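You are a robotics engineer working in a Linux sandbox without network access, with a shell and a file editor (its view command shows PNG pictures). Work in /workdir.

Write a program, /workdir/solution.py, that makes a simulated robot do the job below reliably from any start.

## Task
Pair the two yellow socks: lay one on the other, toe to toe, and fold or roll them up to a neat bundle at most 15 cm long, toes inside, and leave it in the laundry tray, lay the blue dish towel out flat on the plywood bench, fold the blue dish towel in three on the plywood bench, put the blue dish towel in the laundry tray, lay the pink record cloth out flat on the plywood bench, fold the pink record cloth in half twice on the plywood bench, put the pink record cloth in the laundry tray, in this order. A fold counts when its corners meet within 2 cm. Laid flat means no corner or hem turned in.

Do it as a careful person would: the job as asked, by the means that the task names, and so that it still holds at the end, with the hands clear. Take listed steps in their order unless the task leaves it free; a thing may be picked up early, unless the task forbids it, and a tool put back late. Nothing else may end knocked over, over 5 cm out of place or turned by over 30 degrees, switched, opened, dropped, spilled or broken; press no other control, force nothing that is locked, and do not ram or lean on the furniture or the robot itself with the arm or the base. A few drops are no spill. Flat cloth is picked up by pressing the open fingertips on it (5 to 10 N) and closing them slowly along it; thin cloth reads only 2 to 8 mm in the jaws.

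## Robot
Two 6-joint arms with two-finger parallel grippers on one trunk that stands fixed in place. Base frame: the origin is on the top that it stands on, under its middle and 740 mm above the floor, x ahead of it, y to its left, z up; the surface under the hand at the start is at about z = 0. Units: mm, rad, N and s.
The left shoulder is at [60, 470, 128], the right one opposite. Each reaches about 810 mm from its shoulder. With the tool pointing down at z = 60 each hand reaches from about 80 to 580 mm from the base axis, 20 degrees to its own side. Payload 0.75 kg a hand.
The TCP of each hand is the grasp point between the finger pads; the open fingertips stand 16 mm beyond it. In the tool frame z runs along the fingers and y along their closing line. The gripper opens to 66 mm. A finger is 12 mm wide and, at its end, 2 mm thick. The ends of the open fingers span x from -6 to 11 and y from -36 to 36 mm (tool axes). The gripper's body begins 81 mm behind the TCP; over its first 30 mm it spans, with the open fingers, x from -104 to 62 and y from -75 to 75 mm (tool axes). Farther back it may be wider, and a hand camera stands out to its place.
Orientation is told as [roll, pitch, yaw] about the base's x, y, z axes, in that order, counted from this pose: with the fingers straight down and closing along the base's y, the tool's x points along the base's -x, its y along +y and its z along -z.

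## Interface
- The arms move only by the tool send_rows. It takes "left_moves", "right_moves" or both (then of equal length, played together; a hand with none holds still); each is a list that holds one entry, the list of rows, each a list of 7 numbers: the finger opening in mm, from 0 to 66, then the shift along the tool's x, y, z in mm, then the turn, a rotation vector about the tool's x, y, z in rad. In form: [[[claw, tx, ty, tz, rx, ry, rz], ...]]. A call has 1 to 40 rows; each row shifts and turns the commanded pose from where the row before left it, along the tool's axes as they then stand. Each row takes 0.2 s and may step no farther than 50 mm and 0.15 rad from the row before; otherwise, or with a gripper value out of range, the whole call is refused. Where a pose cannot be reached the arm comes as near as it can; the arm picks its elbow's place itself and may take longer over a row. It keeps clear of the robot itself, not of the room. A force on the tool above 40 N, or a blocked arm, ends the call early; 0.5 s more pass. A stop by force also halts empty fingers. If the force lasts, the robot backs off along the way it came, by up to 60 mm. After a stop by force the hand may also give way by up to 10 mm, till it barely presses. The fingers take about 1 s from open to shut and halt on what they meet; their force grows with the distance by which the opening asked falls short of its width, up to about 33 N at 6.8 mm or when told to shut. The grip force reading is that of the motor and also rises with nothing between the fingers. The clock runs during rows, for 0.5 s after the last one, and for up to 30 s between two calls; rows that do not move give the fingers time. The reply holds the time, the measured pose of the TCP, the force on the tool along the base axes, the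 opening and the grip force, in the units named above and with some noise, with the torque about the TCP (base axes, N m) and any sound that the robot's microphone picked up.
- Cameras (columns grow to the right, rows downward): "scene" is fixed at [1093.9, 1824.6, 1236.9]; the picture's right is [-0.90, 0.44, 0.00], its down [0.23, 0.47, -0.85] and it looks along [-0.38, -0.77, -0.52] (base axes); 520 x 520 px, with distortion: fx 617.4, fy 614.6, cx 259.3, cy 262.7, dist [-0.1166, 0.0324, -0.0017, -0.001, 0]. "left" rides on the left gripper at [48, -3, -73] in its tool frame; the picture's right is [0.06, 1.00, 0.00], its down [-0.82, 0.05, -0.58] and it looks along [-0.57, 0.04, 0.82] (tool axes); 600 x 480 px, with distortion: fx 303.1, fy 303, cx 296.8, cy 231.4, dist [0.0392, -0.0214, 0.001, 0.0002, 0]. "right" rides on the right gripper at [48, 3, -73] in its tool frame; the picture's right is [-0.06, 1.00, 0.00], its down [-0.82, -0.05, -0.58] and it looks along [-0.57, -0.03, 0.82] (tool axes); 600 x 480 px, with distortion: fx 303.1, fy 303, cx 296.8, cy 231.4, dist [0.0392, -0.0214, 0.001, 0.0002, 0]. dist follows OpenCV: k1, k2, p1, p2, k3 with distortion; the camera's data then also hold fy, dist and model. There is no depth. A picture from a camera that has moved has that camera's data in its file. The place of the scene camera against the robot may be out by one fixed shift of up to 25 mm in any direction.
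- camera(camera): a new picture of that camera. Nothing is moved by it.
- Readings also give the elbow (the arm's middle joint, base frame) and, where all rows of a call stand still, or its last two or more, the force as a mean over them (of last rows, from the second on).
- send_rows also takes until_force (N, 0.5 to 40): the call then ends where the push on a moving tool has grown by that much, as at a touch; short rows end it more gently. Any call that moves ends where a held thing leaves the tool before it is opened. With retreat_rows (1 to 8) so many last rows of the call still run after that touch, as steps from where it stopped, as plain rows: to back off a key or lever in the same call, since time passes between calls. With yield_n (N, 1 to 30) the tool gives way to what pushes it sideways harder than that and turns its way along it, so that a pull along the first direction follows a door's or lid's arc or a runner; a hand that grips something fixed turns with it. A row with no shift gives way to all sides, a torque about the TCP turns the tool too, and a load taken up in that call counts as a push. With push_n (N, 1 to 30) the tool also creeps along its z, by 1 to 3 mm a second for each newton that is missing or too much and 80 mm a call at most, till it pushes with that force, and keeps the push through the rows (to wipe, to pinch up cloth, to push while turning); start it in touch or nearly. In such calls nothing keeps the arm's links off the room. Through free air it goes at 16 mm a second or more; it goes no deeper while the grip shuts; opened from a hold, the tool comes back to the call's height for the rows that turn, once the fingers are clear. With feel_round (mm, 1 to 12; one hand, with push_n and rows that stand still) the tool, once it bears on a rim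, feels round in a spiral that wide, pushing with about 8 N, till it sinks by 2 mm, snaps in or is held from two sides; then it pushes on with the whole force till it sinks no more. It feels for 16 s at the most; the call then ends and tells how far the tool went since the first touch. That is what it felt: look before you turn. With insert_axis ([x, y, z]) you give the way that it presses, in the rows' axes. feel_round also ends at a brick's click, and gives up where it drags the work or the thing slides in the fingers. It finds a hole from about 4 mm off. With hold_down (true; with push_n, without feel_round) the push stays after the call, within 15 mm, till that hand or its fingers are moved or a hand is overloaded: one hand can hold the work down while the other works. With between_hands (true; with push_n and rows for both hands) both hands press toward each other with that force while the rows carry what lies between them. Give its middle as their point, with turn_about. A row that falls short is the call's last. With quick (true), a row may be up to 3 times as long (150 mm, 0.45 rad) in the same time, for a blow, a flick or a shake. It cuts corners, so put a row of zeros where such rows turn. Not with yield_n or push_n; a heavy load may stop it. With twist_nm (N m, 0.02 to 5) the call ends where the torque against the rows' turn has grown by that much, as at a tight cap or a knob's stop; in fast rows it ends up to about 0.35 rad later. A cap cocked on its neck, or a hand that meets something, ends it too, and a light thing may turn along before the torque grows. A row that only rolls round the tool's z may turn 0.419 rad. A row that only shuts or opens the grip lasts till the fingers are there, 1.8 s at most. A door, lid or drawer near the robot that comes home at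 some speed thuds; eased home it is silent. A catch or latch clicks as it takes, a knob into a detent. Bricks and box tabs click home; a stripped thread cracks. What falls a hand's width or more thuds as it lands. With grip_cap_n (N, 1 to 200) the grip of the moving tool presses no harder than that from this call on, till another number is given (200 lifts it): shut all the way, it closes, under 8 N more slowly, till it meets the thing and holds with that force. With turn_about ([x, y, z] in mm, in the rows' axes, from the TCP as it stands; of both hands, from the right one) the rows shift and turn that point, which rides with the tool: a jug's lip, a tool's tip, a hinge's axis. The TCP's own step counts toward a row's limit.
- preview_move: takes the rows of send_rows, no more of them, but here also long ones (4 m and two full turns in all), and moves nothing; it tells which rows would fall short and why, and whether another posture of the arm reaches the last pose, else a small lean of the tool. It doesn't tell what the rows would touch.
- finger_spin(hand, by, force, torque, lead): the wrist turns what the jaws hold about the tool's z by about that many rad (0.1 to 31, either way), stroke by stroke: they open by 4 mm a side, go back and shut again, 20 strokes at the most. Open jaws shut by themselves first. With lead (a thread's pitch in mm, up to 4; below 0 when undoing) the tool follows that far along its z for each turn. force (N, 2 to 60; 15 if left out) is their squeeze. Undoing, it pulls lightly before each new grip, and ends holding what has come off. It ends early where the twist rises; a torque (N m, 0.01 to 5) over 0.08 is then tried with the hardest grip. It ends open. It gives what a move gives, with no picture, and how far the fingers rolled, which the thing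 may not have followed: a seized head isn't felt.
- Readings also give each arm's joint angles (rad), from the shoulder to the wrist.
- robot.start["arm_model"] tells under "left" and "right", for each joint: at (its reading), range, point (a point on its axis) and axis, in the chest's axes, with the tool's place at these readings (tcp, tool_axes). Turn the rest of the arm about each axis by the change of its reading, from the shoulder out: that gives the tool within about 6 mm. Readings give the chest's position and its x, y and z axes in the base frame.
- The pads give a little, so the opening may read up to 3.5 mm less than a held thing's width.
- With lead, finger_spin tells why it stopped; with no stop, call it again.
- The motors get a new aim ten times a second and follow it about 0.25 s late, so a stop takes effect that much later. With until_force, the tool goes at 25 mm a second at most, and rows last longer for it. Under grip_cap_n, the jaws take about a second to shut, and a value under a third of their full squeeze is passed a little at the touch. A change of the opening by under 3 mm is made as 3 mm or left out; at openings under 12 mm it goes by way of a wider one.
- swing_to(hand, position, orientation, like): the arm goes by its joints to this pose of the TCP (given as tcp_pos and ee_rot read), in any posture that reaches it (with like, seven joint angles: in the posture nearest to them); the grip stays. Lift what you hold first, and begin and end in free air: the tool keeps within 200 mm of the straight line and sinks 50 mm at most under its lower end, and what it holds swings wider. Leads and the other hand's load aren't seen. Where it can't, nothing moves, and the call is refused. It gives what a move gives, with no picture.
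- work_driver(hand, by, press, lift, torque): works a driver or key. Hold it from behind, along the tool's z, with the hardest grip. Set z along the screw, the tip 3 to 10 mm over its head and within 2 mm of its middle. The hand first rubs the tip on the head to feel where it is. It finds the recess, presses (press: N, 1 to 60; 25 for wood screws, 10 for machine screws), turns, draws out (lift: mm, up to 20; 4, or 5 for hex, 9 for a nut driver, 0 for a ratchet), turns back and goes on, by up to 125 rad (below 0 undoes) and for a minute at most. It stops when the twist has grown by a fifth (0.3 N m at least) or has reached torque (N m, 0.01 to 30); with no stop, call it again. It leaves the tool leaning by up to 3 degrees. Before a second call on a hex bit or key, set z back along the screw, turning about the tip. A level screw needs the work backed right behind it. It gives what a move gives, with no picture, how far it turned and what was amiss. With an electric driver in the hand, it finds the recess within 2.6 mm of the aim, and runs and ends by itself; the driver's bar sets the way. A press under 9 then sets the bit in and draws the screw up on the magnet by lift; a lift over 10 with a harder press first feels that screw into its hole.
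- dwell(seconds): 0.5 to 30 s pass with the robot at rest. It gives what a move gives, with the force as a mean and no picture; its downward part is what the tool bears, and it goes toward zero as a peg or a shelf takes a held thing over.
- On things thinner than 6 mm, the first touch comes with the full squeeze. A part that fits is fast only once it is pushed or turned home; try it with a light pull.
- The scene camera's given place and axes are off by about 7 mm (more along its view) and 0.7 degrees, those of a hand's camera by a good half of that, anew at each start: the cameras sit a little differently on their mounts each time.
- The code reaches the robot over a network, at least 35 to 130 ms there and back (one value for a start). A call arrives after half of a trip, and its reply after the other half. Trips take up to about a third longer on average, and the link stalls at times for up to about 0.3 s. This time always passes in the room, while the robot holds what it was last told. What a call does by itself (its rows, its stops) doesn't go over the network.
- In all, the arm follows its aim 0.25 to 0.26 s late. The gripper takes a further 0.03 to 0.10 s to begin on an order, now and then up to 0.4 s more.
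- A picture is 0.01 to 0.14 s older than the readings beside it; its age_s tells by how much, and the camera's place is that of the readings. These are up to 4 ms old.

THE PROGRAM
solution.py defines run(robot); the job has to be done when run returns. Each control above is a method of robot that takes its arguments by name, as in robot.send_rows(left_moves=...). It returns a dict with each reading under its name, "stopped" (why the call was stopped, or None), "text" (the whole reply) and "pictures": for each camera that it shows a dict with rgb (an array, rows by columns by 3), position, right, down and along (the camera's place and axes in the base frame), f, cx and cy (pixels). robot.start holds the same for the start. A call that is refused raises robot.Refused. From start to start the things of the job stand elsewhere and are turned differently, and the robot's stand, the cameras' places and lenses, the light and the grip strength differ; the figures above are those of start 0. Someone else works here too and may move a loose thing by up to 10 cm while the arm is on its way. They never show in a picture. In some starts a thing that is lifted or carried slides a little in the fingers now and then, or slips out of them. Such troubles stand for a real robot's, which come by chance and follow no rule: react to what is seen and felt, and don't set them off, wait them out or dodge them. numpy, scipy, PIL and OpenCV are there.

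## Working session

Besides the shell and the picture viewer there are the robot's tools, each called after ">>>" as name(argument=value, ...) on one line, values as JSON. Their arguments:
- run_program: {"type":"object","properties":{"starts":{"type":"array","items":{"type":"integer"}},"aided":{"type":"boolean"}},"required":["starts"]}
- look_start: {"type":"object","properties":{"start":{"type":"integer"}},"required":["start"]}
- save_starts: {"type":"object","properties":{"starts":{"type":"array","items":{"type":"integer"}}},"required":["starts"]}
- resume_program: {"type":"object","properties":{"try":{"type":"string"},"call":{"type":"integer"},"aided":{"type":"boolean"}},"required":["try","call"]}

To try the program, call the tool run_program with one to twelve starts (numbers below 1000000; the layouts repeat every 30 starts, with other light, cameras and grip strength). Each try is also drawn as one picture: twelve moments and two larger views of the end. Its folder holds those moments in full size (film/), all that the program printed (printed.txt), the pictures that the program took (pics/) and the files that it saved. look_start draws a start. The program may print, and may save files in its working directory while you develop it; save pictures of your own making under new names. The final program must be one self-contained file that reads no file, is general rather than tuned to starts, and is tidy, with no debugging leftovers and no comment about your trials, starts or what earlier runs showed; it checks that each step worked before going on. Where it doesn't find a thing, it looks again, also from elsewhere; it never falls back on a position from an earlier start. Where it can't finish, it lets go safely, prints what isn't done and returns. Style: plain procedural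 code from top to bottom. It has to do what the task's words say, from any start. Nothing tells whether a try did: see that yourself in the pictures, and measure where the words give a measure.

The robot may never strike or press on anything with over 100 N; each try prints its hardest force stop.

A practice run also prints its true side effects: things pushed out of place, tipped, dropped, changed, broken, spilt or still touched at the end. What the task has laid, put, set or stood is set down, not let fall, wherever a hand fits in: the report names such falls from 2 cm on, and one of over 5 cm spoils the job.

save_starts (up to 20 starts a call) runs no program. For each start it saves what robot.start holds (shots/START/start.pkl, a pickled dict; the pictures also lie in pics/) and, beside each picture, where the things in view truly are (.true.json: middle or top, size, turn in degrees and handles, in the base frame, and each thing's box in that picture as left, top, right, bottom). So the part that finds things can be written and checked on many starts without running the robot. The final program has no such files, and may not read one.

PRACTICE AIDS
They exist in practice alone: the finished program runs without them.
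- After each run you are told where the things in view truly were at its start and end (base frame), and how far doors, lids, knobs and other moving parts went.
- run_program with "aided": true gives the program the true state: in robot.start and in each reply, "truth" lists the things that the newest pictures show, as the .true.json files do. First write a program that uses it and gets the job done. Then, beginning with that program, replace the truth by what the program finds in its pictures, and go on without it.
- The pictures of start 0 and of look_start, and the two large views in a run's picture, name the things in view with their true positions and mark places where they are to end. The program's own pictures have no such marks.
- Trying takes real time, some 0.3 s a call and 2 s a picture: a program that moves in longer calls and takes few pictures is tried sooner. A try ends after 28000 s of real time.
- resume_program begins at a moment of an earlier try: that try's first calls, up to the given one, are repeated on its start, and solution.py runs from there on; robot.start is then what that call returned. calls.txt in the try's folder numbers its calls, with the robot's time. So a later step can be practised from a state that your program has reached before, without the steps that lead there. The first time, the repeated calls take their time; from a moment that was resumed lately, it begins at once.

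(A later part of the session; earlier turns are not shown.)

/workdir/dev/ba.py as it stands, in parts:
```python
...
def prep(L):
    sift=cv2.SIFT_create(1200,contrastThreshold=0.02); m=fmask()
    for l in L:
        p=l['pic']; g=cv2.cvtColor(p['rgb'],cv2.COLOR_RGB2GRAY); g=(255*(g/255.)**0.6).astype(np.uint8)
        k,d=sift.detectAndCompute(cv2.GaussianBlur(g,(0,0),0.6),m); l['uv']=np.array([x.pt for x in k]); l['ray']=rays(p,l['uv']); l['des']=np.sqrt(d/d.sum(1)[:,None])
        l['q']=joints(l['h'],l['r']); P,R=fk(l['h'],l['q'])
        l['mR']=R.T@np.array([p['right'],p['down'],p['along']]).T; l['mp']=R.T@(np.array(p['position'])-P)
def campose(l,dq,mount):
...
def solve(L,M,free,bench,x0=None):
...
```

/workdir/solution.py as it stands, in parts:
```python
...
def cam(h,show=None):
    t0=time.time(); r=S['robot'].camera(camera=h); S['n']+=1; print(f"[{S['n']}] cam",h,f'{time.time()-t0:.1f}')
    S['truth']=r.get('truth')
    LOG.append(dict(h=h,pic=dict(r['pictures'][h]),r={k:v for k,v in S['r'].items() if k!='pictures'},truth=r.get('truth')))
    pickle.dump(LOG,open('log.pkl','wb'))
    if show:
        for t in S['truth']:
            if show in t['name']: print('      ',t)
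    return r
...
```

```bash
cd /workdir; cat > dev/a_arm.py <<'E'
import numpy as np
import cv2
from scipy import ndimage
from scipy.spatial.transform import Rotation

# ---------------------------------------------------------------- the arms

HANDS = ('left', 'right')
SIDE = {'left': 1.0, 'right': -1.0}
UPPER_ARM, ELBOW_BEND, FOREARM, HAND = 305.94, 0.1974, 300.0, 199.7
DOWN = np.diag([-1.0, 1.0, -1.0])
TIP = np.array([3.0, 0.0, 16.0])
OPEN = 66.0

S = {}


class GiveUp(Exception):
    """A step cannot be finished."""


def vec(*values):
    return np.array(values, float)


def norm(v):
    return float(np.linalg.norm(v))


def unit(v):
    return np.asarray(v, float) / (norm(v) + 1e-9)


def heading(angle):
    return vec(np.cos(angle), np.sin(angle))


def angle_of(v):
    return float(np.arctan2(v[1], v[0]))


def across(v):
    return vec(-v[1], v[0])


def cross(a, b):
    return a[..., 0] * b[..., 1] - a[..., 1] * b[..., 0]


def wrap(angle):
    return (angle + np.pi) % (2 * np.pi) - np.pi


def rot_z(a):
    c, s = np.cos(a), np.sin(a)
    return np.array([[c, -s, 0], [s, c, 0], [0, 0, 1.0]])


def rot_y(a):
    c, s = np.cos(a), np.sin(a)
    return np.array([[c, 0, s], [0, 1.0, 0], [-s, 0, c]])


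def rot_vec(v):
    return cv2.Rodrigues(np.asarray(v, float))[0]


def forward(hand, q):
    """Place and axes of the TCP for six joint angles."""
    turn = rot_z(q[0])
    fore = turn @ rot_y(q[1] + q[2])
    axes = fore @ rot_z(q[3]) @ rot_y(q[4]) @ rot_z(q[5])
    upper = (turn @ rot_y(q[1] + ELBOW_BEND))[:, 2]
    return S['shoulder'][hand] + UPPER_ARM * upper + FOREARM * fore[:, 2] + HAND * axes[:, 2], axes


def inverse(hand, tcp, axes):
    """Joint angles for a TCP pose, or None where the wrist is out of reach."""
    w = tcp - HAND * axes[:, 2] - S['shoulder'][hand]
    d = norm(w)
    if not 100 < d < UPPER_ARM + FOREARM - 2:
        return None
    turn, slope = np.arctan2(w[1], w[0]), np.arctan2(np.hypot(w[0], w[1]), w[2])
    lift = slope - np.arccos((UPPER_ARM ** 2 + d * d - FOREARM ** 2) / (2 * UPPER_ARM * d)) - ELBOW_BEND
    fore = slope + np.arccos((FOREARM ** 2 + d * d - UPPER_ARM ** 2) / (2 * FOREARM * d))
    m = (rot_z(turn) @ rot_y(fore)).T @ axes
    return vec(turn, lift, fore - lift, np.arctan2(m[1, 2], m[0, 2]),
               np.arccos(np.clip(m[2, 2], -1, 1)), np.arctan2(m[2, 1], -m[2, 0]))


def joint_readings(hand):
    q = np.array(S['last'][hand + '_joint angles'], float)[[0, 1, 3, 4, 5, 6]]
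    q[[0, 3, 5]] *= -SIDE[hand]
    return q


def read_pose(hand):
    last = S['last']
    return vec(*last[hand + '_tcp_pos']), Rotation.from_euler('xyz', last[hand + '_ee_rot']).as_matrix() @ DOWN


# A pose is [x, y, z, yaw, lean x, lean y]: where the fingertips are, which way the hand's camera
# faces, and how far (rad) the fingers tilt from straight down toward +x and +y.

def pose(xy, z, yaw, lean=(0, 0)):
    return vec(xy[0], xy[1], z, yaw, lean[0], lean[1])


def raised(p, z):
    return pose(p, z, p[3], p[4:])


def frame_of(p):
    axes = rot_vec([p[5], -p[4], 0]) @ rot_z(p[3]) @ DOWN
    return p[:3] - axes @ TIP, axes


def pose_of(hand, tcp, axes):
    z = axes[:, 2]
    lean = unit(z[:2]) * np.arccos(np.clip(-z[2], -1, 1))
    level = rot_vec([lean[1], -lean[0], 0]).T @ axes
    tip = tcp + axes @ TIP
    out = bearing(hand, tip)
    return pose(tip, tip[2], out + wrap(angle_of(-level[:, 0]) - out), lean)


def bearing(hand, xy):
    """The direction from a hand's shoulder to a place."""
    return angle_of(np.asarray(xy[:2]) - S['shoulder'][hand][:2])


def distance(hand, xy):
    return norm(np.asarray(xy[:2]) - S['shoulder'][hand][:2])


def motor_angles(hand, p):
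    """What the motors must read for the fingertips to be truly at a pose; None if they cannot."""
    q = inverse(hand, *frame_of(p))
    if q is None:
        return None
    q = q - S['error'][hand][:6]
    fits = -1.7 < q[1] < 1.2 and 0.45 < q[2] < 3.0 and abs(q[3]) < 1.6 and 0.15 < q[4] < 2.16 and abs(q[5]) < 3.02
    return q if fits else None


def within_reach(hand, p, way=None, most=1.5):
    """The pose with as little further lean (along `way`, else outward) as brings it in reach, or None."""
    way = heading(bearing(hand, p)) if way is None else way
    for extra in np.arange(0, most, 0.03):
        trial = p + np.r_[0, 0, 0, 0, way * extra]
        if motor_angles(hand, trial) is not None:
            return trial
    return None


def where(hand):
    """The true pose of the fingertips, from the motors and the calibration."""
    return pose_of(hand, *forward(hand, joint_readings(hand) + S['error'][hand][:6]))


def rows_between(hand, start, end, count):
    """Motor poses of `count` rows along a straight line."""
    frames = []
    for k in range(1, count + 1):
        p = within_reach(hand, start + (end - start) * k / count)
        if p is None:
            raise GiveUp('the %s hand cannot reach %s' % (hand, np.round(end[:3])))
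        frames.append(forward(hand, motor_angles(hand, p)))
    return frames


def steps_of(origin, frames):
    steps = []
    for tcp, axes in frames:
        steps.append(np.r_[origin[1].T @ (tcp - origin[0]), cv2.Rodrigues(origin[1].T @ axes)[0].ravel()])
        origin = tcp, axes
    return steps


def move(*legs):
    """Plays legs one after the other; returns False if the robot stopped on the way.

    A leg is a dict: under a hand's name its next pose, 'grip' the openings by hand,
    'speed' in mm/s and 'rows' the least number of rows.
    """
    hands = [h for h in HANDS if any(h in leg or h in leg.get('grip', {}) for leg in legs)]
    quick = any(leg.get('speed', 0) > 245 for leg in legs)
    longest, widest = (148, 0.44) if quick else (49, 0.147)
    rows = {h: [] for h in hands}
    aim, sent, grip = dict(S['aim']), dict(S['sent']), dict(S['grip'])
    for leg in legs:
        goal = {h: leg.get(h, aim[h]) for h in hands}
        way = max(norm(goal[h][:3] - aim[h][:3]) for h in hands)
        turn = max(norm(goal[h][3:] - aim[h][3:]) for h in hands)
        count = int(max(leg.get('rows', 1), np.ceil(way / (0.2 * leg.get('speed', 230))), np.ceil(turn / widest)))
        for count in range(count, 6 * count + 12):
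            frames = {h: rows_between(h, aim[h], goal[h], count) if h in leg else [sent[h]] * count for h in hands}
            steps = {h: steps_of(sent[h], frames[h]) for h in hands}
            if all(norm(s[:3]) < longest and norm(s[3:]) < widest for h in hands for s in steps[h]):
                break
        for h in hands:
            opening = leg.get('grip', {}).get(h, grip[h])
            widths = np.linspace(grip[h], opening, count + 1)[1:]
            rows[h] += [[float(w)] + [float(v) for v in s] for w, s in zip(widths, steps[h])]
            aim[h], sent[h], grip[h] = goal[h], frames[h][-1], opening
    for first in range(0, len(rows[hands[0]]), 40):
        part = {h + '_moves': [rows[h][first:first + 40]] for h in hands}
        S['last'] = S['robot'].send_rows(**part, **({'quick': True} if quick else {}))
        trace_move(hands, sent, len(rows[hands[0]]))  #DEV
        if S['last']['stopped'] or 'out of reach' in S['last']['text']:
            for h in hands:
                take_stock(h)
            return False
    S['aim'], S['sent'], S['grip'] = aim, sent, grip
    for h in hands:
        if aim[h][2] > 40 and norm(read_pose(h)[0] - sent[h][0]) > 16:
            S['sent'][h] = read_pose(h)
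    return True


def take_stock(hand):
    """Starts the bookkeeping of commands anew from the readings."""
    S['aim'][hand], S['sent'][hand] = where(hand), read_pose(hand)
    opening = S['last'][hand + '_opening']
    S['grip'][hand] = 0.0 if S['last'][hand + '_gripper_force'] > 10 else float(np.clip(opening, 0, OPEN))


def begin(robot):
    S.clear()
    S.update(robot=robot, last=robot.start, aim={}, sent={}, grip={}, error={h: np.zeros(12) for h in HANDS})
    chest = vec(*robot.start['chest position'])
    S['shoulder'] = {h: chest + robot.start['arm_model'][h]['point'][1] for h in HANDS}
    for hand in HANDS:
        take_stock(hand)

E
cat > dev/b_cam.py <<'E'

# ---------------------------------------------------------------- the hand cameras

FINGER_CORNERS = np.array([[8.1, -33.5, 16], [8.1, 33.5, 16]])
FINGER_OUTLINES = [[[0, 212], [200, 150], [212, 210], [100, 480], [0, 480]],
                   [[600, 212], [380, 150], [368, 210], [465, 480], [600, 480]]]


def snap(hand):
    """A picture from a hand, with the joint angles and the camera's mount."""
    data = S['robot'].camera(camera=hand)
    trace_snap(hand, data)  #DEV
    data = data['pictures'][hand]
    tcp, axes = read_pose(hand)
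    return dict(hand=hand, rgb=np.array(data['rgb']), q=inverse(hand, tcp, axes),
                lens=np.array([[data['f'], 0, data['cx']], [0, data['fy'], data['cy']], [0, 0, 1]]),
                dist=np.array(data['dist'], float), seat=axes.T @ (vec(*data['position']) - tcp),
                facing=axes.T @ np.array([data['right'], data['down'], data['along']], float).T)


def camera_pose(pic, error=None):
    """True place and axes of a picture's camera. The error: six joint offsets, mount shift, mount turn."""
    error = S['error'][pic['hand']] if error is None else error
    tcp, axes = forward(pic['hand'], pic['q'] + error[:6])
    return tcp + axes @ (pic['seat'] + error[6:9]), axes @ rot_vec(error[9:]) @ pic['facing']


def rays(pic, pixels):
    flat = cv2.undistortPoints(np.asarray(pixels, float).reshape(-1, 1, 2), pic['lens'], pic['dist'])[:, 0]
    flat = np.c_[flat, np.ones(len(flat))]
    return flat / np.linalg.norm(flat, axis=1)[:, None]


def project(pic, points):
    """Pixels of points in the base frame; far outside the picture for points that are not in view."""
    place, axes = camera_pose(pic)
    local = (np.asarray(points, np.float32) - place.astype(np.float32)) @ axes.astype(np.float32)
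    depth = np.maximum(local[..., 2], 1)
    x, y = local[..., 0] / depth, local[..., 1] / depth
    k1, k2, p1, p2, k3 = (float(v) for v in pic['dist'])
    r = np.minimum(x * x + y * y, 2.5)
    gain = 1 + r * (k1 + r * (k2 + r * k3))
    u = (x * gain + 2 * p1 * x * y + p2 * (r + 2 * x * x)) * float(pic['lens'][0, 0]) + float(pic['lens'][0, 2])
    v = (y * gain + 2 * p2 * x * y + p1 * (r + 2 * y * y)) * float(pic['lens'][1, 1]) + float(pic['lens'][1, 2])
    return np.where(r < 2.5, u, -99).astype(np.float32), np.where(r < 2.5, v, -99).astype(np.float32)


def find_fingers(pics):
    """The corners of the open fingertips, and the pixels that the fingers leave free."""
    grey = np.sort([cv2.GaussianBlur(cv2.cvtColor(p['rgb'], cv2.COLOR_RGB2GRAY), (0, 0), 0.7) for p in pics], 0)[-2]
    free = np.full(grey.shape, 255, np.uint8)
    corners = []
    for sign, left, outline in ((1, 140, FINGER_OUTLINES[0]), (-1, 350, FINGER_OUTLINES[1])):
        window = grey[140:240, left:left + 100]
        y, x = np.nonzero(window < cv2.threshold(window, 0, 255, cv2.THRESH_OTSU)[0])
        best = np.argsort(sign * x - 1.5 * y)[-3:]
        corners.append([x[best].mean() + left, y[best].mean() + 140])
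        cv2.fillPoly(free, [np.array(outline)], 0)
    return np.array(corners), free


def matched_rays(pics):
    """Pairs of rays to the same feature, for every two pictures."""
    sift = cv2.SIFT_create(1000, contrastThreshold=0.02)
    found = []
    for pic in pics:
        grey = (255 * (cv2.cvtColor(pic['rgb'], cv2.COLOR_RGB2GRAY) / 255) ** 0.6).astype(np.uint8)
        keys, marks = sift.detectAndCompute(cv2.GaussianBlur(grey, (0, 0), 0.6), S['free'][pic['hand']])
        found.append((rays(pic, [k.pt for k in keys]), np.sqrt(marks / marks.sum(1)[:, None])) if len(keys) > 9 else None)
    pairs = []
    for i, a in enumerate(found):
        for j, b in enumerate(found[:i]):
            if a is None or b is None:
                continue
            likeness = a[1] @ b[1].T
            best = likeness.argmax(1)
            top = 1 - np.partition(likeness, -2, axis=1)[:, -2:]
            good = np.nonzero((top[:, 1] < 0.6 * top[:, 0]) & (likeness.argmax(0)[best] == np.arange(len(best))))[0]
            if len(good) >= 5:
                good = good[::1 + len(good) // 50]
                pairs.append((i, j, a[0][good], b[0][best[good]]))
    return pairs


def calibrate(pics):
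    """Finds the joint offsets and camera mounts under which the pictures agree with each other."""
    corners = {}
    S['free'] = {}
    for hand in HANDS:
        corners[hand], S['free'][hand] = find_fingers([p for p in pics if p['hand'] == hand])
    pairs = matched_rays(pics)
    spread = np.r_[np.tile([0.01, 0.005, 0.005, 0.035, 0.03, 0.045] + [4] * 3 + [0.005] * 3, 2), [0.004] * 6 * len(pics)]
    x = np.zeros(len(spread))
    for sweep in range(12):
        scale = max(0.7, 12 * 0.65 ** sweep)
        normal, slope = np.diag(1 / spread ** 2), x / spread ** 2
        cameras, chains = [], []
        for i, pic in enumerate(pics):
            first, own = 12 * HANDS.index(pic['hand']), slice(24 + 6 * i, 30 + 6 * i)
            error = x[first:first + 12] + np.r_[x[own], np.zeros(6)]
            place, axes = camera_pose(pic, error)
            chain = np.zeros((6, len(x)))
            for k, nudge in enumerate(np.eye(12) * 1e-5):
                moved, turned = camera_pose(pic, error + nudge)
                chain[:, first + k] = np.r_[moved - place, (turned @ axes.T)[[2, 0, 1], [1, 2, 0]]] / 1e-5
            chain[:, own] = chain[:, first:first + 6]
            cameras.append((place, axes))
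            chains.append(chain)
        for i, j, a, b in pairs:
            a, b, base = a @ cameras[i][1].T, b @ cameras[j][1].T, cameras[j][0] - cameras[i][0]
            way = unit(base)
            na, nb = np.cross(way, a), np.cross(b, way)
            size = np.sqrt((na * na + nb * nb).sum(1) + 1e-9)[:, None] / pics[i]['lens'][0, 0]
            skew = np.cross(a, b) / size
            miss = skew @ way
            shift = (skew - miss[:, None] * way) / norm(base)
            part = np.c_[-shift, np.cross(a, nb) / size, shift, np.cross(b, na) / size]
            weight = 1 / (scale * (1 + (miss / scale) ** 2)) ** 2
            chain = np.vstack([chains[i], chains[j]])
            normal += chain.T @ (part.T @ (part * weight[:, None])) @ chain
            slope += chain.T @ (part.T @ (weight * miss))
        for n, hand in enumerate(HANDS):
            pic, mount = next(p for p in pics if p['hand'] == hand), slice(12 * n + 6, 12 * n + 12)
            miss = finger_miss(pic, corners[hand], x[mount])
            part = np.array([finger_miss(pic, corners[hand], x[mount] + d) - miss for d in np.eye(6) * 1e-5]).T / 1e-5
            normal[mount, mount] += part.T @ part
            slope[mount] += part.T @ miss
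        x -= np.linalg.solve(normal, slope)
    for n, hand in enumerate(HANDS):
        S['error'][hand] = x[12 * n:12 * n + 12]
        S['aim'][hand] = where(hand)


def finger_miss(pic, corners, mount):
    seen = rays(pic, corners)
    due = (FINGER_CORNERS - pic['seat'] - mount[:3]) @ rot_vec(mount[3:]) @ pic['facing']
    return (due[:, :2] / due[:, 2:] - seen[:, :2] / seen[:, 2:]).ravel() * 200

E
cat > dev/z_dev.py <<'E'

import time, pickle
np.set_printoptions(precision=2, suppress=True, linewidth=200)
D = dict(n=0, t=time.time(), f=open('log.txt', 'w'), pics=[], truth={})
def log(*a):
    print(*a, file=D['f'], flush=True)
KNOWN=('time_s','left_','right_','chest','left joints','right joints')
def trace_move(hands, sent, n):
    r = S['last']; D['n'] += 1
    log(f"[{D['n']}] rows={n} t={r['time_s']} real={time.time()-D['t']:.0f} {r['stopped'] or ''}", *[l for l in r['text'].split('\n') if not l.startswith(KNOWN)],
        *[f"| {h[0]} {where(h)[:3].round(0)} {where(h)[3:]} lag{(read_pose(h)[0]-sent[h][0]).round(0)} Fz={r[h+'_contact_force'][2]} op={r[h+'_opening']}/{r[h+'_gripper_force']}" for h in hands])
    keep_truth(r)
def keep_truth(r):
    for t in r.get('truth') or []:
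        D['truth'].setdefault(t['name'], [])
    seen = {}
    for t in r.get('truth') or []: seen.setdefault(t['name'], []).append(t)
    D['truth'].update(seen)
def trace_snap(hand, r):
    D['n'] += 1; keep_truth(r); log(f"[{D['n']}] cam {hand}")
def truth(name, k=0):
    return [v for n, v in D['truth'].items() if name in n][0][k]
def tlog(name):
    for n, v in D['truth'].items():
        if name in n:
            for t in v: log('    TRUE', n, 'c', t['centre'], 'own', t['own_corners'], 'open', t['lies_open'], 'top', t['top_z'])
def keep(tag, pics):
    D['pics'].append(1)
    with open(f"v{len(D['pics']):03d}_{tag}.pkl", 'wb') as f:
        pickle.dump(dict(pics=[dict(p, rgb=cv2.imencode('.png', p['rgb'])[1]) for p in pics], truth=dict(D['truth']), n=D['n'],
                     S={k: v for k, v in S.items() if k not in ('robot', 'last', 'free')}), f)
E
cat > dev/build.py <<'E'
import sys,pickle,numpy as np,glob
parts=sys.argv[1:]
src=''.join(open(f'/workdir/dev/{p}.py').read() for p in parts)
ref={}
for f in glob.glob('/workdir/dev/ref*.pkl'):
    s=f.split('ref')[1][:-4]; k=pickle.load(open(f'/workdir/shots/{s}/start.pkl','rb'))['pictures']['scene']['position'][0]
    ref[round(float(k),1)]=(int(s),np.round(pickle.load(open(f,'rb')),4).tolist())
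open('/workdir/solution.py','w').write(src+f'\nREF={ref!r}\n')
E
cat > dev/x_common.py <<'E'

def use_ref(robot):
    s, e = REF[round(float(robot.start['pictures']['scene']['position'][0]), 1)]
    S['error'] = dict(left=np.array(e[:12]), right=np.array(e[12:]))
    for h in HANDS: take_stock(h)
    keep_truth(robot.start)
    return s
def mirrored(h, q):
    return pose_of(h, *forward(h, np.array(q) * ([-1, 1, 1, -1, 1, -1] if h == 'left' else 1)))
def overview(tag, name):
    move({**{h: raised(S['aim'][h], max(120, S['aim'][h][2])) for h in HANDS}, 'speed': 400}, {**{h: mirrored(h, (0.85, 0.0, 1.1, 0, 1.95, 0.5)) for h in HANDS}, 'grip': dict(left=66, right=66), 'speed': 500}, {'rows': 1})
    pics = [snap(h) for h in HANDS]; keep(tag, pics); tlog(name)
    return pics
def at(h, xy, yaw, z=0):
    p = pose(xy, z, bearing(h, xy) + wrap(yaw - bearing(h, xy)))
    way = heading(yaw) * np.sign(heading(yaw) @ heading(bearing(h, xy)))
    r = within_reach(h, p, way, 0.9)
    return r if r is not None else within_reach(h, p)
def pinch(T, op=30, depth=15, rows=1, z=0):
    move({**{h: raised(p, 90) for h, p in T.items()}, 'grip': {h: op for h in T}, 'speed': 450}, {**{h: raised(p, 30 + z) for h, p in T.items()}, 'speed': 300})
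    move({**{h: raised(p, z - depth) for h, p in T.items()}, 'speed': 100}, {'rows': 1})
    move({'grip': {h: 0 for h in T}, 'rows': rows})
def release(hands, op=30):
    move({'grip': {h: op for h in hands}}, {**{h: raised(S['aim'][h], 80) for h in hands}, 'speed': 150})
E
cat > dev/x1.py <<'E'

def run(robot):
    begin(robot); s = use_ref(robot)
    overview('start', 'sock')
    k = [1, 5, 7, 9, 10, 3].index(s)
    flat = max(D['truth']['yellow sock'], key=lambda t: t['lies_open'])
    c = np.array(flat['own_corners']); cuff = c[2:, :2].mean(0); cuff += 15 * unit(vec(*flat['neck'][:2]) - cuff)
    if cuff[1] < 0: cuff = c[0, :2] + 20 * unit(vec(*flat['neck'][:2]) - c[0, :2])
    A = vec(*truth('blue')['own_corners'][2][:2]); A += 12 * unit(vec(*truth('blue')['centre'][:2]) - A)
    pinch({'left': at('left', cuff, bearing('left', cuff)), 'right': at('right', A, bearing('right', A))}, depth=[8, 12, 16, 20, 12, 16][k])
    move({'left': raised(S['aim']['left'], 400), 'right': raised(S['aim']['right'], 400)})
    move({'left': pose((470, 450), 400, 0), 'right': pose((480, 60), 470, 0.8)}, {'left': pose((470, 450), 60, 0)}, {'grip': dict(left=66)}, {'left': pose((350, 300), 300, -0.5)})
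    # drag down along a line
    move({'right': pose((520, 80), 440, 0.8)}, {'right': pose((330, -40), 120, 0.8)}, {'right': pose((240, -100), 10, 0.8)})
    release(['right'])
    overview('dragged', 'blue')
    for it in range(2):
        C = np.array(truth('blue')['own_corners'])[:, :2]; mid = vec(*truth('blue')['centre'][:2])
        pair = sorted([C[2], C[3]], key=lambda p: -p[1] - 0.01 * p[0])
        T = {}
        for h, p in zip(HANDS, pair):
            p = p + 14 * unit(mid - p); T[h] = at(h, p, bearing(h, p) if it == 0 else -0.78 * SIDE[h] * (1 if k % 2 else -1))
        pinch(T, depth=[8, 12, 16, 20, 12, 16][k])
        w = 128
        move({h: raised(T[h], 120) for h in HANDS}, {h: pose((480, 30 + SIDE[h] * w), 410, T[h][3]) for h in HANDS}, {h: pose((600, 30 + SIDE[h] * w), 400, T[h][3]) for h in HANDS})
        robot.camera(camera='scene'); tlog('blue')
        move({h: pose((560, 30 + SIDE[h] * w), 300, T[h][3]) for h in HANDS}, {h: pose((300, 30 + SIDE[h] * w), 50, T[h][3]) for h in HANDS}, {h: pose((200, 30 + SIDE[h] * w), 6, T[h][3]) for h in HANDS})
        release(HANDS)
        overview('laid', 'blue')
E
python3 dev/build.py a_arm b_cam z_dev x_common x1; cat > dev/dry.py <<'E'
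"""dry run against a kinematic stand-in, to catch crashes"""
import sys,pickle,json,os,numpy as np,runpy
from scipy.spatial.transform import Rotation as Rot
s=sys.argv[1]; st=pickle.load(open(f'/workdir/shots/{s}/start.pkl','rb'))
st['truth']=json.load(open(f'/workdir/shots/{s}/pics/000_scene.true.json'))['things']
os.makedirs('/tmp/dry',exist_ok=True); os.chdir('/tmp/dry')
g=runpy.run_path('/workdir/solution.py'); G=g['run'].__globals__
R0=np.diag([-1.,1,-1])
class Robot:
    Refused=RuntimeError
    def __init__(s): s.start=st; s.r=dict(st,text='')
    def send_rows(s,**k):
        r=dict(s.r)
        for h in ('left','right'):
            for row in k.get(h+'_moves',[[]])[0]:
                m=3 if k.get('quick') else 1
                assert np.linalg.norm(row[1:4])<=50*m and np.linalg.norm(row[4:])<=0.15*m and 0<=row[0]<=66,row
                R=Rot.from_euler('xyz',r[h+'_ee_rot']).as_matrix()@R0; p=r[h+'_tcp_pos']+R@row[1:4]; R=R@Rot.from_rotvec(row[4:]).as_matrix()
                r[h+'_tcp_pos']=p; r[h+'_ee_rot']=Rot.from_matrix(R@R0).as_euler('xyz'); q=G['inverse'](h,p,R); q[[0,3,5]]*=-G['SIDE'][h]
                r[h+'_joint angles']=np.insert(q,2,0); r[h+'_opening']=row[0]
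        r['time_s']=round(r['time_s']+0.55+0.2*len(k.get('left_moves',k.get('right_moves'))[0]),1); s.r=r; return r
    def camera(s,camera): return st
g['run'](Robot())
E
python3 dev/dry.py 1; tail -3 /tmp/dry/log.txt
```

```text
[6] rows=1 t=5.3 real=0   | l [336. 229.  -8.] [-0.72 -0.   -0.  ] lag[ 0. -0.  0.] Fz=-0.1 op=0.0/0.0 | r [ 523. -191.   -8.] [ 0.54  0.   -0.  ] lag[ 0. -0.  0.] Fz=-0.5 op=0.0/0.0
[7] rows=11 t=8.1 real=0   | l [336. 229. 400.] [-0.72  0.14 -0.12] lag[-0. -0.  0.] Fz=-0.1 op=0.0/0.0 | r [ 523. -191.  400.] [0.54 0.59 0.36] lag[-0.  0.  0.] Fz=-0.5 op=0.0/0.0
[8] rows=26 t=13.9 real=0   | l [350. 300. 300.] [-0.5  0.   0. ] lag[-0.  0.  0.] Fz=-0.1 op=66.0/0.0 | r [480.  60. 470.] [0.8  0.88 1.11] lag[-0.  0. -0.] Fz=-0.5 op=0.0/0.0
Traceback (most recent call last):
  File "/workdir/dev/dry.py", line 23, in <module>
    g['run'](Robot())
    ~~~~~~~~^^^^^^^^^
  File "/workdir/solution.py", line 442, in run
    move({'right': pose((520, 80), 440, 0.8)}, {'right': pose((330, -40), 120, 0.8)}, {'right': pose((240, -100), 10, 0.8)})
    ~~~~^^^^^^^^^^^^^^^^^^^^^^^^^^^^^^^^^^^^^^^^^^^^^^^^^^^^^^^^^^^^^^^^^^^^^^^^^^^^^^^^^^^^^^^^^^^^^^^^^^^^^^^^^^^^^^^^^^^^
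  File "/workdir/solution.py", line 197, in move
    frames = {h: rows_between(h, aim[h], goal[h], count) if h in leg else [sent[h]] * count for h in hands}
                 ~~~~~~~~~~~~^^^^^^^^^^^^^^^^^^^^^^^^^^^
  File "/workdir/solution.py", line 167, in rows_between
    raise GiveUp('the %s hand cannot reach %s' % (hand, np.round(end[:3])))
<run_path>.GiveUp: the right hand cannot reach [520.  80. 440.]
```

```bash
cd /workdir; python3 - <<'E'
s=open('dev/x1.py').read()
s=s.replace("'right': pose((480, 60), 470, 0.8)","'right': pose((560, -260), 480, 0.8)")
s=s.replace("move({'right': pose((520, 80), 440, 0.8)}, {'right': pose((330, -40), 120, 0.8)}, {'right': pose((240, -100), 10, 0.8)})","move({'right': pose((560, -200), 440, 0.8)}, {'right': pose((380, 20), 120, 0.8)}, {'right': pose((290, 130), 10, 0.8)})")
s=s.replace("p: -p[1] - 0.01 * p[0]","p: -p[1]")
open('dev/x1.py','w').write(s)
E
python3 dev/build.py a_arm b_cam z_dev x_common x1; python3 dev/dry.py 1 2>&1 | tail -4; tail -12 /tmp/dry/log.txt | cut -c1-200
```

```text
  File "/workdir/solution.py", line 110, in raised
    return pose(p, z, p[3], p[4:])
                      ~^^^
TypeError: 'NoneType' object is not subscriptable
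    TRUE yellow sock c [182.0, 188.0, 14.0] own [[134.0, 213.0, 8.0], [235.0, 166.0, 1.0], [249.0, 213.0, 2.0], [240.0, 151.0, 13.0]] open 0.38 top 44.0
[4] rows=5 t=3.4 real=0   | l [336. 229.  30.] [-0.72 -0.   -0.  ] lag[0. 0. 0.] Fz=-0.1 op=30.0/0.0 | r [ 523. -191.   30.] [ 0.54  0.   -0.  ] lag[ 0. -0.  0.] Fz=-0.5 op=30.0/0.0
[5] rows=3 t=4.6 real=0   | l [336. 229.  -8.] [-0.72 -0.   -0.  ] lag[ 0. -0.  0.] Fz=-0.1 op=30.0/0.0 | r [ 523. -191.   -8.] [ 0.54  0.   -0.  ] lag[ 0. -0.  0.] Fz=-0.5 op=30.0/0.0
[6] rows=1 t=5.3 real=0   | l [336. 229.  -8.] [-0.72 -0.   -0.  ] lag[ 0. -0.  0.] Fz=-0.1 op=0.0/0.0 | r [ 523. -191.   -8.] [ 0.54  0.   -0.  ] lag[ 0. -0.  0.] Fz=-0.5 op=0.0/0.0
[7] rows=11 t=8.1 real=0   | l [336. 229. 400.] [-0.72  0.14 -0.12] lag[-0. -0.  0.] Fz=-0.1 op=0.0/0.0 | r [ 523. -191.  400.] [0.54 0.59 0.36] lag[-0.  0.  0.] Fz=-0.5 op=0.0/0.0
[8] rows=24 t=13.5 real=0   | l [350. 300. 300.] [-0.5  0.   0. ] lag[-0.  0.  0.] Fz=-0.1 op=66.0/0.0 | r [ 560. -260.  480.] [0.8  0.91 0.38] lag[-0.  0.  0.] Fz=-0.5 op=0.0/0.0
[9] rows=17 t=17.5 real=0   | r [290. 130.  10.] [0.8  0.09 0.22] lag[ 0.  0. -0.] Fz=-0.5 op=0.0/0.0
[10] rows=4 t=18.9 real=0   | r [290. 130.  80.] [0.8  0.12 0.31] lag[ 0.  0. -0.] Fz=-0.5 op=30.0/0.0
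[11] rows=7 t=20.8 real=0   | l [286. 210. 349.] [-0.35  0.06 -0.07] lag[-0.  0.  0.] Fz=-0.1 op=66.0/0.0 | r [ 286. -210.  349.] [0.35 0.06 0.07] lag[-0.  0. -0.] Fz=-0.5 op=66.0/0.0
[12] cam left
[13] cam right
    TRUE blue dish towel c [578.0, -303.0, 24.0] own [[550.0, -447.0, 1.0], [510.0, -336.0, 1.0], [518.0, -180.0, 1.0], [544.0, -315.0, 45.0]] open 0.21 top 71.0
```

```bash
cd /workdir; sed -i 's/(0.85, 0.0, 1.1, 0, 1.95, 0.5)/(0.85, 0.0, 0.9, 0, 2.1, 0.5)/' dev/x_common.py; python3 dev/build.py a_arm b_cam z_dev x_common x1
```

```text
(no output)
```

>>> run_program(starts=[1,5,7,9,10,3], aided=true)

```text
start 1: the program crashed; ended at 28 s after 13 calls; force stops 0; side effects: none; picture: runs/007_start1/film.png
truly, at the start (base frame, mm): wash tray top [484.0, 447.0, 4.0], turned 89.0 degrees; yellow sock middle [315.0, 64.0, 3.0], its own corners (two of the hem, then the upper outer ends) [[381.0, -108.0, 6.0], [232.0, 45.0, 2.0], [302.0, 258.0, 2.0], [372.0, 230.0, 6.0]], the middle of its top edge [330.0, 37.0, 2.0], 100% lying open; yellow sock middle [182.0, 188.0, 14.0], its own corners (two of the hem, then the upper outer ends) [[134.0, 213.0, 8.0], [235.0, 166.0, 1.0], [249.0, 213.0, 2.0], [240.0, 151.0, 13.0]], the middle of its top edge [151.0, 176.0, 22.0], 38% lying open; blue dish towel middle [578.0, -303.0, 24.0], its own corners [[550.0, -447.0, 1.0], [510.0, -336.0, 1.0], [518.0, -180.0, 1.0], [544.0, -315.0, 45.0]], 21% lying open; plywood bench top [310.0, 50.0, 0.0], turned 90.0 degrees; pink record cloth middle [273.0, -266.0, 16.0], its own corners [[313.0, -353.0, 1.0], [290.0, -291.0, 1.0], [306.0, -155.0, 1.0], [298.0, -281.0, 20.0]], 26% lying open; laundry tray middle [484.0, 447.0, 18.0], turned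 89.0 degrees
truly, at the end (base frame, mm): wash tray top [484.0, 447.0, 4.0], turned 89.0 degrees; yellow sock middle [473.0, 442.0, 18.0], its own corners (two of the hem, then the upper outer ends) [[507.0, 403.0, 7.0], [483.0, 462.0, 11.0], [433.0, 484.0, 27.0], [461.0, 487.0, 45.0]], the middle of its top edge [491.0, 393.0, 32.0], 33% lying open; yellow sock middle [182.0, 188.0, 14.0], its own corners (two of the hem, then the upper outer ends) [[134.0, 213.0, 8.0], [235.0, 166.0, 1.0], [249.0, 213.0, 2.0], [240.0, 151.0, 13.0]], the middle of its top edge [151.0, 176.0, 22.0], 38% lying open; blue dish towel middle [577.0, -302.0, 23.0], its own corners [[550.0, -448.0, 1.0], [510.0, -336.0, 1.0], [514.0, -174.0, 1.0], [541.0, -316.0, 42.0]], 21% lying open; plywood bench top [310.0, 50.0, 0.0], turned 90.0 degrees; pink record cloth middle [273.0, -266.0, 16.0], its own corners [[313.0, -353.0, 1.0], [290.0, -291.0, 1.0], [306.0, -155.0, 1.0], [298.0, -281.0, 20.0]], 26% lying open
Traceback (most recent call last):
  File "solution.py", line 451, in run
    pinch(T, depth=[8, 12, 16, 20, 12, 16][k])
    ~~~~~^^^^^^^^^^^^^^^^^^^^^^^^^^^^^^^^^^^^^
  File "solution.py", line 424, in pinch
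    move({**{h: raised(p, 90) for h, p in T.items()}, 'grip': {h: op for h in T}, 'speed': 450}, {**{h: raised(p, 30 + z) for h, p in T.items()}, 'speed': 300})
                ~~~~~~^^^^^^^
  File "solution.py", line 110, in raised
    return pose(p, z, p[3], p[4:])
                      ~^^^
TypeError: 'NoneType' object is not subscriptable

start 5: the program ran to its end; ended at 70 s after 33 calls; force stops 1, the hardest at 40 N; side effects: none; picture: runs/007_start5/film.png
truly, at the start (base frame, mm): wash tray top [443.0, 432.0, 4.0], turned 87.0 degrees; yellow sock middle [524.0, 21.0, 3.0], its own corners (two of the hem, then the upper outer ends) [[427.0, 178.0, 6.0], [602.0, 54.0, 2.0], [572.0, -168.0, 3.0], [498.0, -154.0, 6.0]], the middle of its top edge [505.0, 44.0, 2.0], 100% lying open; yellow sock middle [117.0, 182.0, 14.0], its own corners (two of the hem, then the upper outer ends) [[78.0, 221.0, 8.0], [160.0, 144.0, 1.0], [188.0, 186.0, 2.0], [160.0, 129.0, 13.0]], the middle of its top edge [83.0, 180.0, 22.0], 37% lying open; blue dish towel middle [528.0, -303.0, 24.0], its own corners [[500.0, -447.0, 1.0], [460.0, -336.0, 1.0], [468.0, -180.0, 1.0], [494.0, -315.0, 45.0]], 21% lying open; plywood bench top [260.0, 50.0, 0.0], turned 90.0 degrees; pink record cloth middle [261.0, -319.0, 17.0], its own corners [[316.0, -392.0, 1.0], [273.0, -332.0, 1.0], [293.0, -203.0, 1.0], [304.0, -331.0, 21.0]], 26% lying open; laundry tray middle [443.0, 432.0, 18.0], turned 87.0 degrees
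truly, at the end (base frame, mm): wash tray top [443.0, 432.0, 4.0], turned 87.0 degrees; yellow sock middle [480.0, 425.0, 22.0], its own corners (two of the hem, then the upper outer ends) [[444.0, 455.0, 25.0], [511.0, 488.0, 5.0], [481.0, 420.0, 6.0], [448.0, 424.0, 6.0]], the middle of its top edge [468.0, 429.0, 21.0], 34% lying open; yellow sock middle [117.0, 182.0, 14.0], its own corners (two of the hem, then the upper outer ends) [[78.0, 221.0, 8.0], [160.0, 144.0, 1.0], [188.0, 186.0, 2.0], [160.0, 129.0, 13.0]], the middle of its top edge [83.0, 180.0, 22.0], 37% lying open; blue dish towel middle [407.0, 137.0, 15.0], its own corners [[533.0, 59.0, 6.0], [456.0, 206.0, 1.0], [184.0, 162.0, 6.0], [435.0, 67.0, 3.0]], 27% lying open; plywood bench top [260.0, 50.0, 0.0], turned 90.0 degrees; pink record cloth middle [261.0, -319.0, 17.0], its own corners [[316.0, -392.0, 1.0], [273.0, -332.0, 1.0], [293.0, -203.0, 1.0], [304.0, -331.0, 21.0]], 26% lying open

start 7: the program crashed; ended at 25 s after 13 calls; force stops 0; side effects: none; picture: runs/007_start7/film.png
truly, at the start (base frame, mm): wash tray top [501.0, 439.0, 4.0], turned 95.0 degrees; yellow sock middle [525.0, 51.0, 3.0], its own corners (two of the hem, then the upper outer ends) [[610.0, 216.0, 6.0], [445.0, 77.0, 2.0], [493.0, -142.0, 3.0], [566.0, -121.0, 6.0]], the middle of its top edge [543.0, 75.0, 2.0], 100% lying open; yellow sock middle [211.0, 156.0, 14.0], its own corners (two of the hem, then the upper outer ends) [[163.0, 184.0, 7.0], [262.0, 130.0, 1.0], [279.0, 177.0, 2.0], [266.0, 115.0, 13.0]], the middle of its top edge [179.0, 146.0, 22.0], 38% lying open; blue dish towel middle [578.0, -303.0, 24.0], its own corners [[550.0, -447.0, 1.0], [510.0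, -336.0, 1.0], [518.0, -180.0, 1.0], [544.0, -315.0, 45.0]], 21% lying open; plywood bench top [310.0, 50.0, 0.0], turned 90.0 degrees; pink record cloth middle [358.0, -278.0, 14.0], its own corners [[409.0, -364.0, 1.0], [386.0, -307.0, 1.0], [420.0, -170.0, 1.0], [344.0, -284.0, 41.0]], 31% lying open; laundry tray middle [501.0, 439.0, 18.0], turned 95.0 degrees
truly, at the end (base frame, mm): wash tray top [501.0, 439.0, 4.0], turned 95.0 degrees; yellow sock middle [473.0, 434.0, 25.0], its own corners (two of the hem, then the upper outer ends) [[478.0, 454.0, 59.0], [474.0, 483.0, 13.0], [459.0, 438.0, 6.0], [498.0, 431.0, 8.0]], the middle of its top edge [462.0, 443.0, 29.0], 33% lying open; yellow sock middle [211.0, 155.0, 14.0], its own corners (two of the hem, then the upper outer ends) [[163.0, 184.0, 7.0], [262.0, 130.0, 1.0], [279.0, 177.0, 2.0], [267.0, 117.0, 12.0]], the middle of its top edge [179.0, 146.0, 22.0], 38% lying open; blue dish towel middle [578.0, -303.0, 23.0], its own corners [[550.0, -447.0, 1.0], [510.0, -336.0, 1.0], [517.0, -178.0, 1.0], [543.0, -316.0, 43.0]], 21% lying open; plywood bench top [310.0, 50.0, 0.0], turned 90.0 degrees; pink record cloth middle [358.0, -278.0, 14.0], its own corners [[409.0, -364.0, 1.0], [386.0, -307.0, 1.0], [420.0, -170.0, 1.0], [344.0, -284.0, 41.0]], 31% lying open
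Traceback (most recent call last):
  File "solution.py", line 451, in run
    pinch(T, depth=[8, 12, 16, 20, 12, 16][k])
    ~~~~~^^^^^^^^^^^^^^^^^^^^^^^^^^^^^^^^^^^^^
  File "solution.py", line 424, in pinch
    move({**{h: raised(p, 90) for h, p in T.items()}, 'grip': {h: op for h in T}, 'speed': 450}, {**{h: raised(p, 30 + z) for h, p in T.items()}, 'speed': 300})
                ~~~~~~^^^^^^^
  File "solution.py", line 110, in raised
    return pose(p, z, p[3], p[4:])
                      ~^^^
TypeError: 'NoneType' object is not subscriptable

start 9: the program crashed; ended at 26 s after 13 calls; force stops 0; side effects: none; picture: runs/007_start9/film.png
truly, at the start (base frame, mm): wash tray top [444.0, 451.0, 4.0], turned 97.0 degrees; yellow sock middle [315.0, 40.0, 3.0], its own corners (two of the hem, then the upper outer ends) [[404.0, -123.0, 6.0], [235.0, 13.0, 2.0], [280.0, 232.0, 2.0], [353.0, 213.0, 6.0]], the middle of its top edge [333.0, 16.0, 2.0], 100% lying open; yellow sock middle [212.0, 234.0, 14.0], its own corners (two of the hem, then the upper outer ends) [[172.0, 271.0, 8.0], [256.0, 197.0, 1.0], [283.0, 239.0, 2.0], [257.0, 182.0, 13.0]], the middle of its top edge [178.0, 231.0, 22.0], 38% lying open; blue dish towel middle [578.0, -303.0, 24.0], its own corners [[550.0, -447.0, 1.0], [510.0, -336.0, 1.0], [518.0, -180.0, 1.0], [544.0, -315.0, 45.0]], 21% lying open; plywood bench top [310.0, 50.0, 0.0], turned 90.0 degrees; pink record cloth middle [341.0, -262.0, 16.0], its own corners [[390.0, -341.0, 1.0], [353.0, -278.0, 1.0], [363.0, -149.0, 1.0], [358.0, -271.0, 32.0]], 26% lying open; laundry tray middle [444.0, 451.0, 18.0], turned 97.0 degrees; teal mailer left inner wall middle [300.0, -428.0, -168.0],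 turned to 0.0 degrees (shut 90.0, open 0.0); teal mailer left front ear middle [381.0, -353.0, -168.0], turned to -0.0 degrees (shut 90.0, open 0.0); teal mailer left wall top middle [300.0, -396.0, -168.0], turned to 0.0 degrees (shut 90.0, open 0.0); teal mailer left outer wall middle [300.0, -363.0, -168.0], turned to -0.0 degrees (shut 90.0, open 0.0); teal mailer left back ear middle [219.0, -353.0, -168.0], turned to 0.0 degrees (shut 90.0, open 0.0); teal mailer front wall middle [382.0, -250.0, -168.0], turned to 0.0 degrees (shut 90.0, open 0.0); teal mailer middle [300.0, -250.0, -168.0], turned 90.0 degrees
truly, at the end (base frame, mm): wash tray top [444.0, 451.0, 4.0], turned 97.0 degrees; yellow sock middle [508.0, 457.0, 22.0], its own corners (two of the hem, then the upper outer ends) [[573.0, 550.0, 11.0], [465.0, 455.0, 5.0], [426.0, 443.0, 6.0], [473.0, 476.0, 33.0]], the middle of its top edge [526.0, 435.0, 33.0], 44% lying open; yellow sock middle [212.0, 234.0, 14.0], its own corners (two of the hem, then the upper outer ends) [[172.0, 271.0, 8.0], [256.0, 197.0, 1.0], [284.0, 239.0, 2.0], [257.0, 181.0, 13.0]], the middle of its top edge [178.0, 231.0, 22.0], 38% lying open; blue dish towel middle [578.0, -302.0, 24.0], its own corners [[550.0, -447.0, 1.0], [510.0, -336.0, 1.0], [517.0, -179.0, 1.0], [542.0, -316.0, 42.0]], 21% lying open; plywood bench top [310.0, 50.0, 0.0], turned 90.0 degrees; pink record cloth middle [341.0, -262.0, 16.0], its own corners [[390.0, -341.0, 1.0], [353.0, -278.0, 1.0], [363.0, -149.0, 1.0], [358.0, -271.0, 32.0]], 26% lying open
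truly, parts that move: teal mailer left inner wall turns from 90 (shut) to 0 (open) degrees: 0 at the start, 0 to 0 on the way, 0 at the end; teal mailer left front ear turns from 90 (shut) to 0 (open) degrees: -0 at the start, -0 to -0 on the way, -0 at the end; teal mailer left wall top turns from 90 (shut) to 0 (open) degrees: 0 at the start, 0 to 0 on the way, 0 at the end; teal mailer left outer wall turns from 90 (shut) to 0 (open) degrees: -0 at the start, -0 to -0 on the way, -0 at the end; teal mailer left back ear turns from 90 (shut) to 0 (open) degrees: 0 at the start, 0 to 0 on the way, 0 at the end; teal mailer front wall turns from 90 (shut) to 0 (open) degrees: 0 at the start, 0 to 0 on the way, 0 at the end; teal mailer right front ear turns from 90 (shut) to 0 (open) degrees: -0 at the start, -0 to -0 on the way, -0 at the end; teal mailer right outer wall turns from 90 (shut) to 0 (open) degrees: -0 at the start, -0 to -0 on the way, -0 at the end
Traceback (most recent call last):
  File "solution.py", line 451, in run
    pinch(T, depth=[8, 12, 16, 20, 12, 16][k])
    ~~~~~^^^^^^^^^^^^^^^^^^^^^^^^^^^^^^^^^^^^^
  File "solution.py", line 424, in pinch
    move({**{h: raised(p, 90) for h, p in T.items()}, 'grip': {h: op for h in T}, 'speed': 450}, {**{h: raised(p, 30 + z) for h, p in T.items()}, 'speed': 300})
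                ~~~~~~^^^^^^^
  File "solution.py", line 110, in raised
    return pose(p, z, p[3], p[4:])
                      ~^^^
TypeError: 'NoneType' object is not subscriptable

start 10: the program crashed; ended at 29 s after 13 calls; force stops 0; side effects: none; picture: runs/007_start10/film.png
truly, at the start (base frame, mm): wash tray top [456.0, 435.0, 4.0], turned 86.0 degrees; yellow sock middle [525.0, 50.0, 3.0], its own corners (two of the hem, then the upper outer ends) [[597.0, -121.0, 6.0], [443.0, 30.0, 2.0], [507.0, 245.0, 3.0], [578.0, 218.0, 6.0]], the middle of its top edge [540.0, 25.0, 2.0], 100% lying open; yellow sock middle [237.0, 147.0, 14.0], its own corners (two of the hem, then the upper outer ends) [[184.0, 162.0, 8.0], [293.0, 135.0, 1.0], [298.0, 185.0, 2.0], [301.0, 122.0, 13.0]], the middle of its top edge [209.0, 130.0, 22.0], 38% lying open; blue dish towel middle [583.0, -313.0, 23.0], its own corners [[538.0, -447.0, 11.0], [513.0, -333.0, 1.0], [519.0, -211.0, 1.0], [560.0, -325.0, 29.0]], 22% lying open; plywood bench top [310.0, 50.0, 0.0], turned 90.0 degrees; pink record cloth middle [363.0, -304.0, 16.0], its own corners [[433.0, -381.0, 1.0], [389.0, -321.0, 1.0], [408.0, -197.0, 1.0], [407.0, -308.0, 18.0]], 29% lying open; laundry tray middle [456.0, 435.0, 18.0], turned 86.0 degrees
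truly, at the end (base frame, mm): wash tray top [456.0, 435.0, 4.0], turned 86.0 degrees; yellow sock middle [489.0, 450.0, 17.0], its own corners (two of the hem, then the upper outer ends) [[506.0, 490.0, 7.0], [457.0, 471.0, 8.0], [410.0, 405.0, 8.0], [466.0, 376.0, 16.0]], the middle of its top edge [544.0, 445.0, 16.0], 44% lying open; yellow sock middle [237.0, 147.0, 13.0], its own corners (two of the hem, then the upper outer ends) [[184.0, 162.0, 8.0], [294.0, 135.0, 1.0], [299.0, 185.0, 2.0], [292.0, 129.0, 13.0]], the middle of its top edge [209.0, 130.0, 22.0], 38% lying open; blue dish towel middle [583.0, -307.0, 21.0], its own corners [[538.0, -447.0, 11.0], [513.0, -333.0, 1.0], [510.0, -219.0, 1.0], [566.0, -316.0, 29.0]], 22% lying open; plywood bench top [310.0, 50.0, 0.0], turned 90.0 degrees; pink record cloth middle [363.0, -304.0, 16.0], its own corners [[433.0, -381.0, 1.0], [389.0, -321.0, 1.0], [408.0, -197.0, 1.0], [407.0, -308.0, 18.0]], 29% lying open
Traceback (most recent call last):
  File "solution.py", line 451, in run
    pinch(T, depth=[8, 12, 16, 20, 12, 16][k])
    ~~~~~^^^^^^^^^^^^^^^^^^^^^^^^^^^^^^^^^^^^^
  File "solution.py", line 424, in pinch
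    move({**{h: raised(p, 90) for h, p in T.items()}, 'grip': {h: op for h in T}, 'speed': 450}, {**{h: raised(p, 30 + z) for h, p in T.items()}, 'speed': 300})
                ~~~~~~^^^^^^^
  File "solution.py", line 110, in raised
    return pose(p, z, p[3], p[4:])
                      ~^^^
TypeError: 'NoneType' object is not subscriptable

start 3: the program crashed; ended at 29 s after 13 calls; force stops 0; side effects: none; picture: runs/007_start3/film.png
truly, at the start (base frame, mm): wash tray top [482.0, 432.0, 4.0], turned 89.0 degrees; yellow sock middle [574.0, 20.0, 3.0], its own corners (two of the hem, then the upper outer ends) [[475.0, 176.0, 6.0], [652.0, 54.0, 2.0], [625.0, -168.0, 3.0], [550.0, -154.0, 6.0]], the middle of its top edge [554.0, 43.0, 2.0], 100% lying open; yellow sock middle [196.0, 193.0, 14.0], its own corners (two of the hem, then the upper outer ends) [[148.0, 222.0, 7.0], [247.0, 167.0, 1.0], [264.0, 214.0, 2.0], [251.0, 152.0, 13.0]], the middle of its top edge [164.0, 183.0, 22.0], 38% lying open; blue dish towel middle [578.0, -303.0, 24.0], its own corners [[550.0, -447.0, 1.0], [510.0, -336.0, 1.0], [518.0, -180.0, 1.0], [544.0, -315.0, 45.0]], 21% lying open; plywood bench top [310.0, 50.0, 0.0], turned 90.0 degrees; pink record cloth middle [342.0, -282.0, 15.0], its own corners [[399.0, -364.0, 1.0], [377.0, -295.0, 1.0], [386.0, -165.0, 1.0], [351.0, -285.0, 37.0]], 32% lying open; laundry tray middle [482.0, 432.0, 18.0], turned 89.0 degrees
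truly, at the end (base frame, mm): wash tray top [482.0, 432.0, 4.0], turned 89.0 degrees; yellow sock middle [487.0, 428.0, 17.0], its own corners (two of the hem, then the upper outer ends) [[446.0, 471.0, 5.0], [528.0, 466.0, 5.0], [465.0, 461.0, 7.0], [511.0, 413.0, 5.0]], the middle of its top edge [499.0, 425.0, 18.0], 36% lying open; yellow sock middle [196.0, 193.0, 14.0], its own corners (two of the hem, then the upper outer ends) [[148.0, 222.0, 7.0], [247.0, 167.0, 1.0], [264.0, 214.0, 2.0], [251.0, 152.0, 13.0]], the middle of its top edge [164.0, 183.0, 22.0], 38% lying open; blue dish towel middle [577.0, -303.0, 23.0], its own corners [[550.0, -447.0, 1.0], [510.0, -336.0, 1.0], [516.0, -177.0, 1.0], [542.0, -316.0, 42.0]], 21% lying open; plywood bench top [310.0, 50.0, 0.0], turned 90.0 degrees; pink record cloth middle [342.0, -282.0, 15.0], its own corners [[399.0, -364.0, 1.0], [377.0, -295.0, 1.0], [386.0, -165.0, 1.0], [351.0, -285.0, 37.0]], 32% lying open
truly, parts that move: teal mailer left inner wall turns from 90 (shut) to 0 (open) degrees: 0 at the start, 0 to 0 on the way, 0 at the end
Traceback (most recent call last):
  File "solution.py", line 451, in run
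    pinch(T, depth=[8, 12, 16, 20, 12, 16][k])
    ~~~~~^^^^^^^^^^^^^^^^^^^^^^^^^^^^^^^^^^^^^
  File "solution.py", line 424, in pinch
    move({**{h: raised(p, 90) for h, p in T.items()}, 'grip': {h: op for h in T}, 'speed': 450}, {**{h: raised(p, 30 + z) for h, p in T.items()}, 'speed': 300})
                ~~~~~~^^^^^^^
  File "solution.py", line 110, in raised
    return pose(p, z, p[3], p[4:])
                      ~^^^
TypeError: 'NoneType' object is not subscriptable
```

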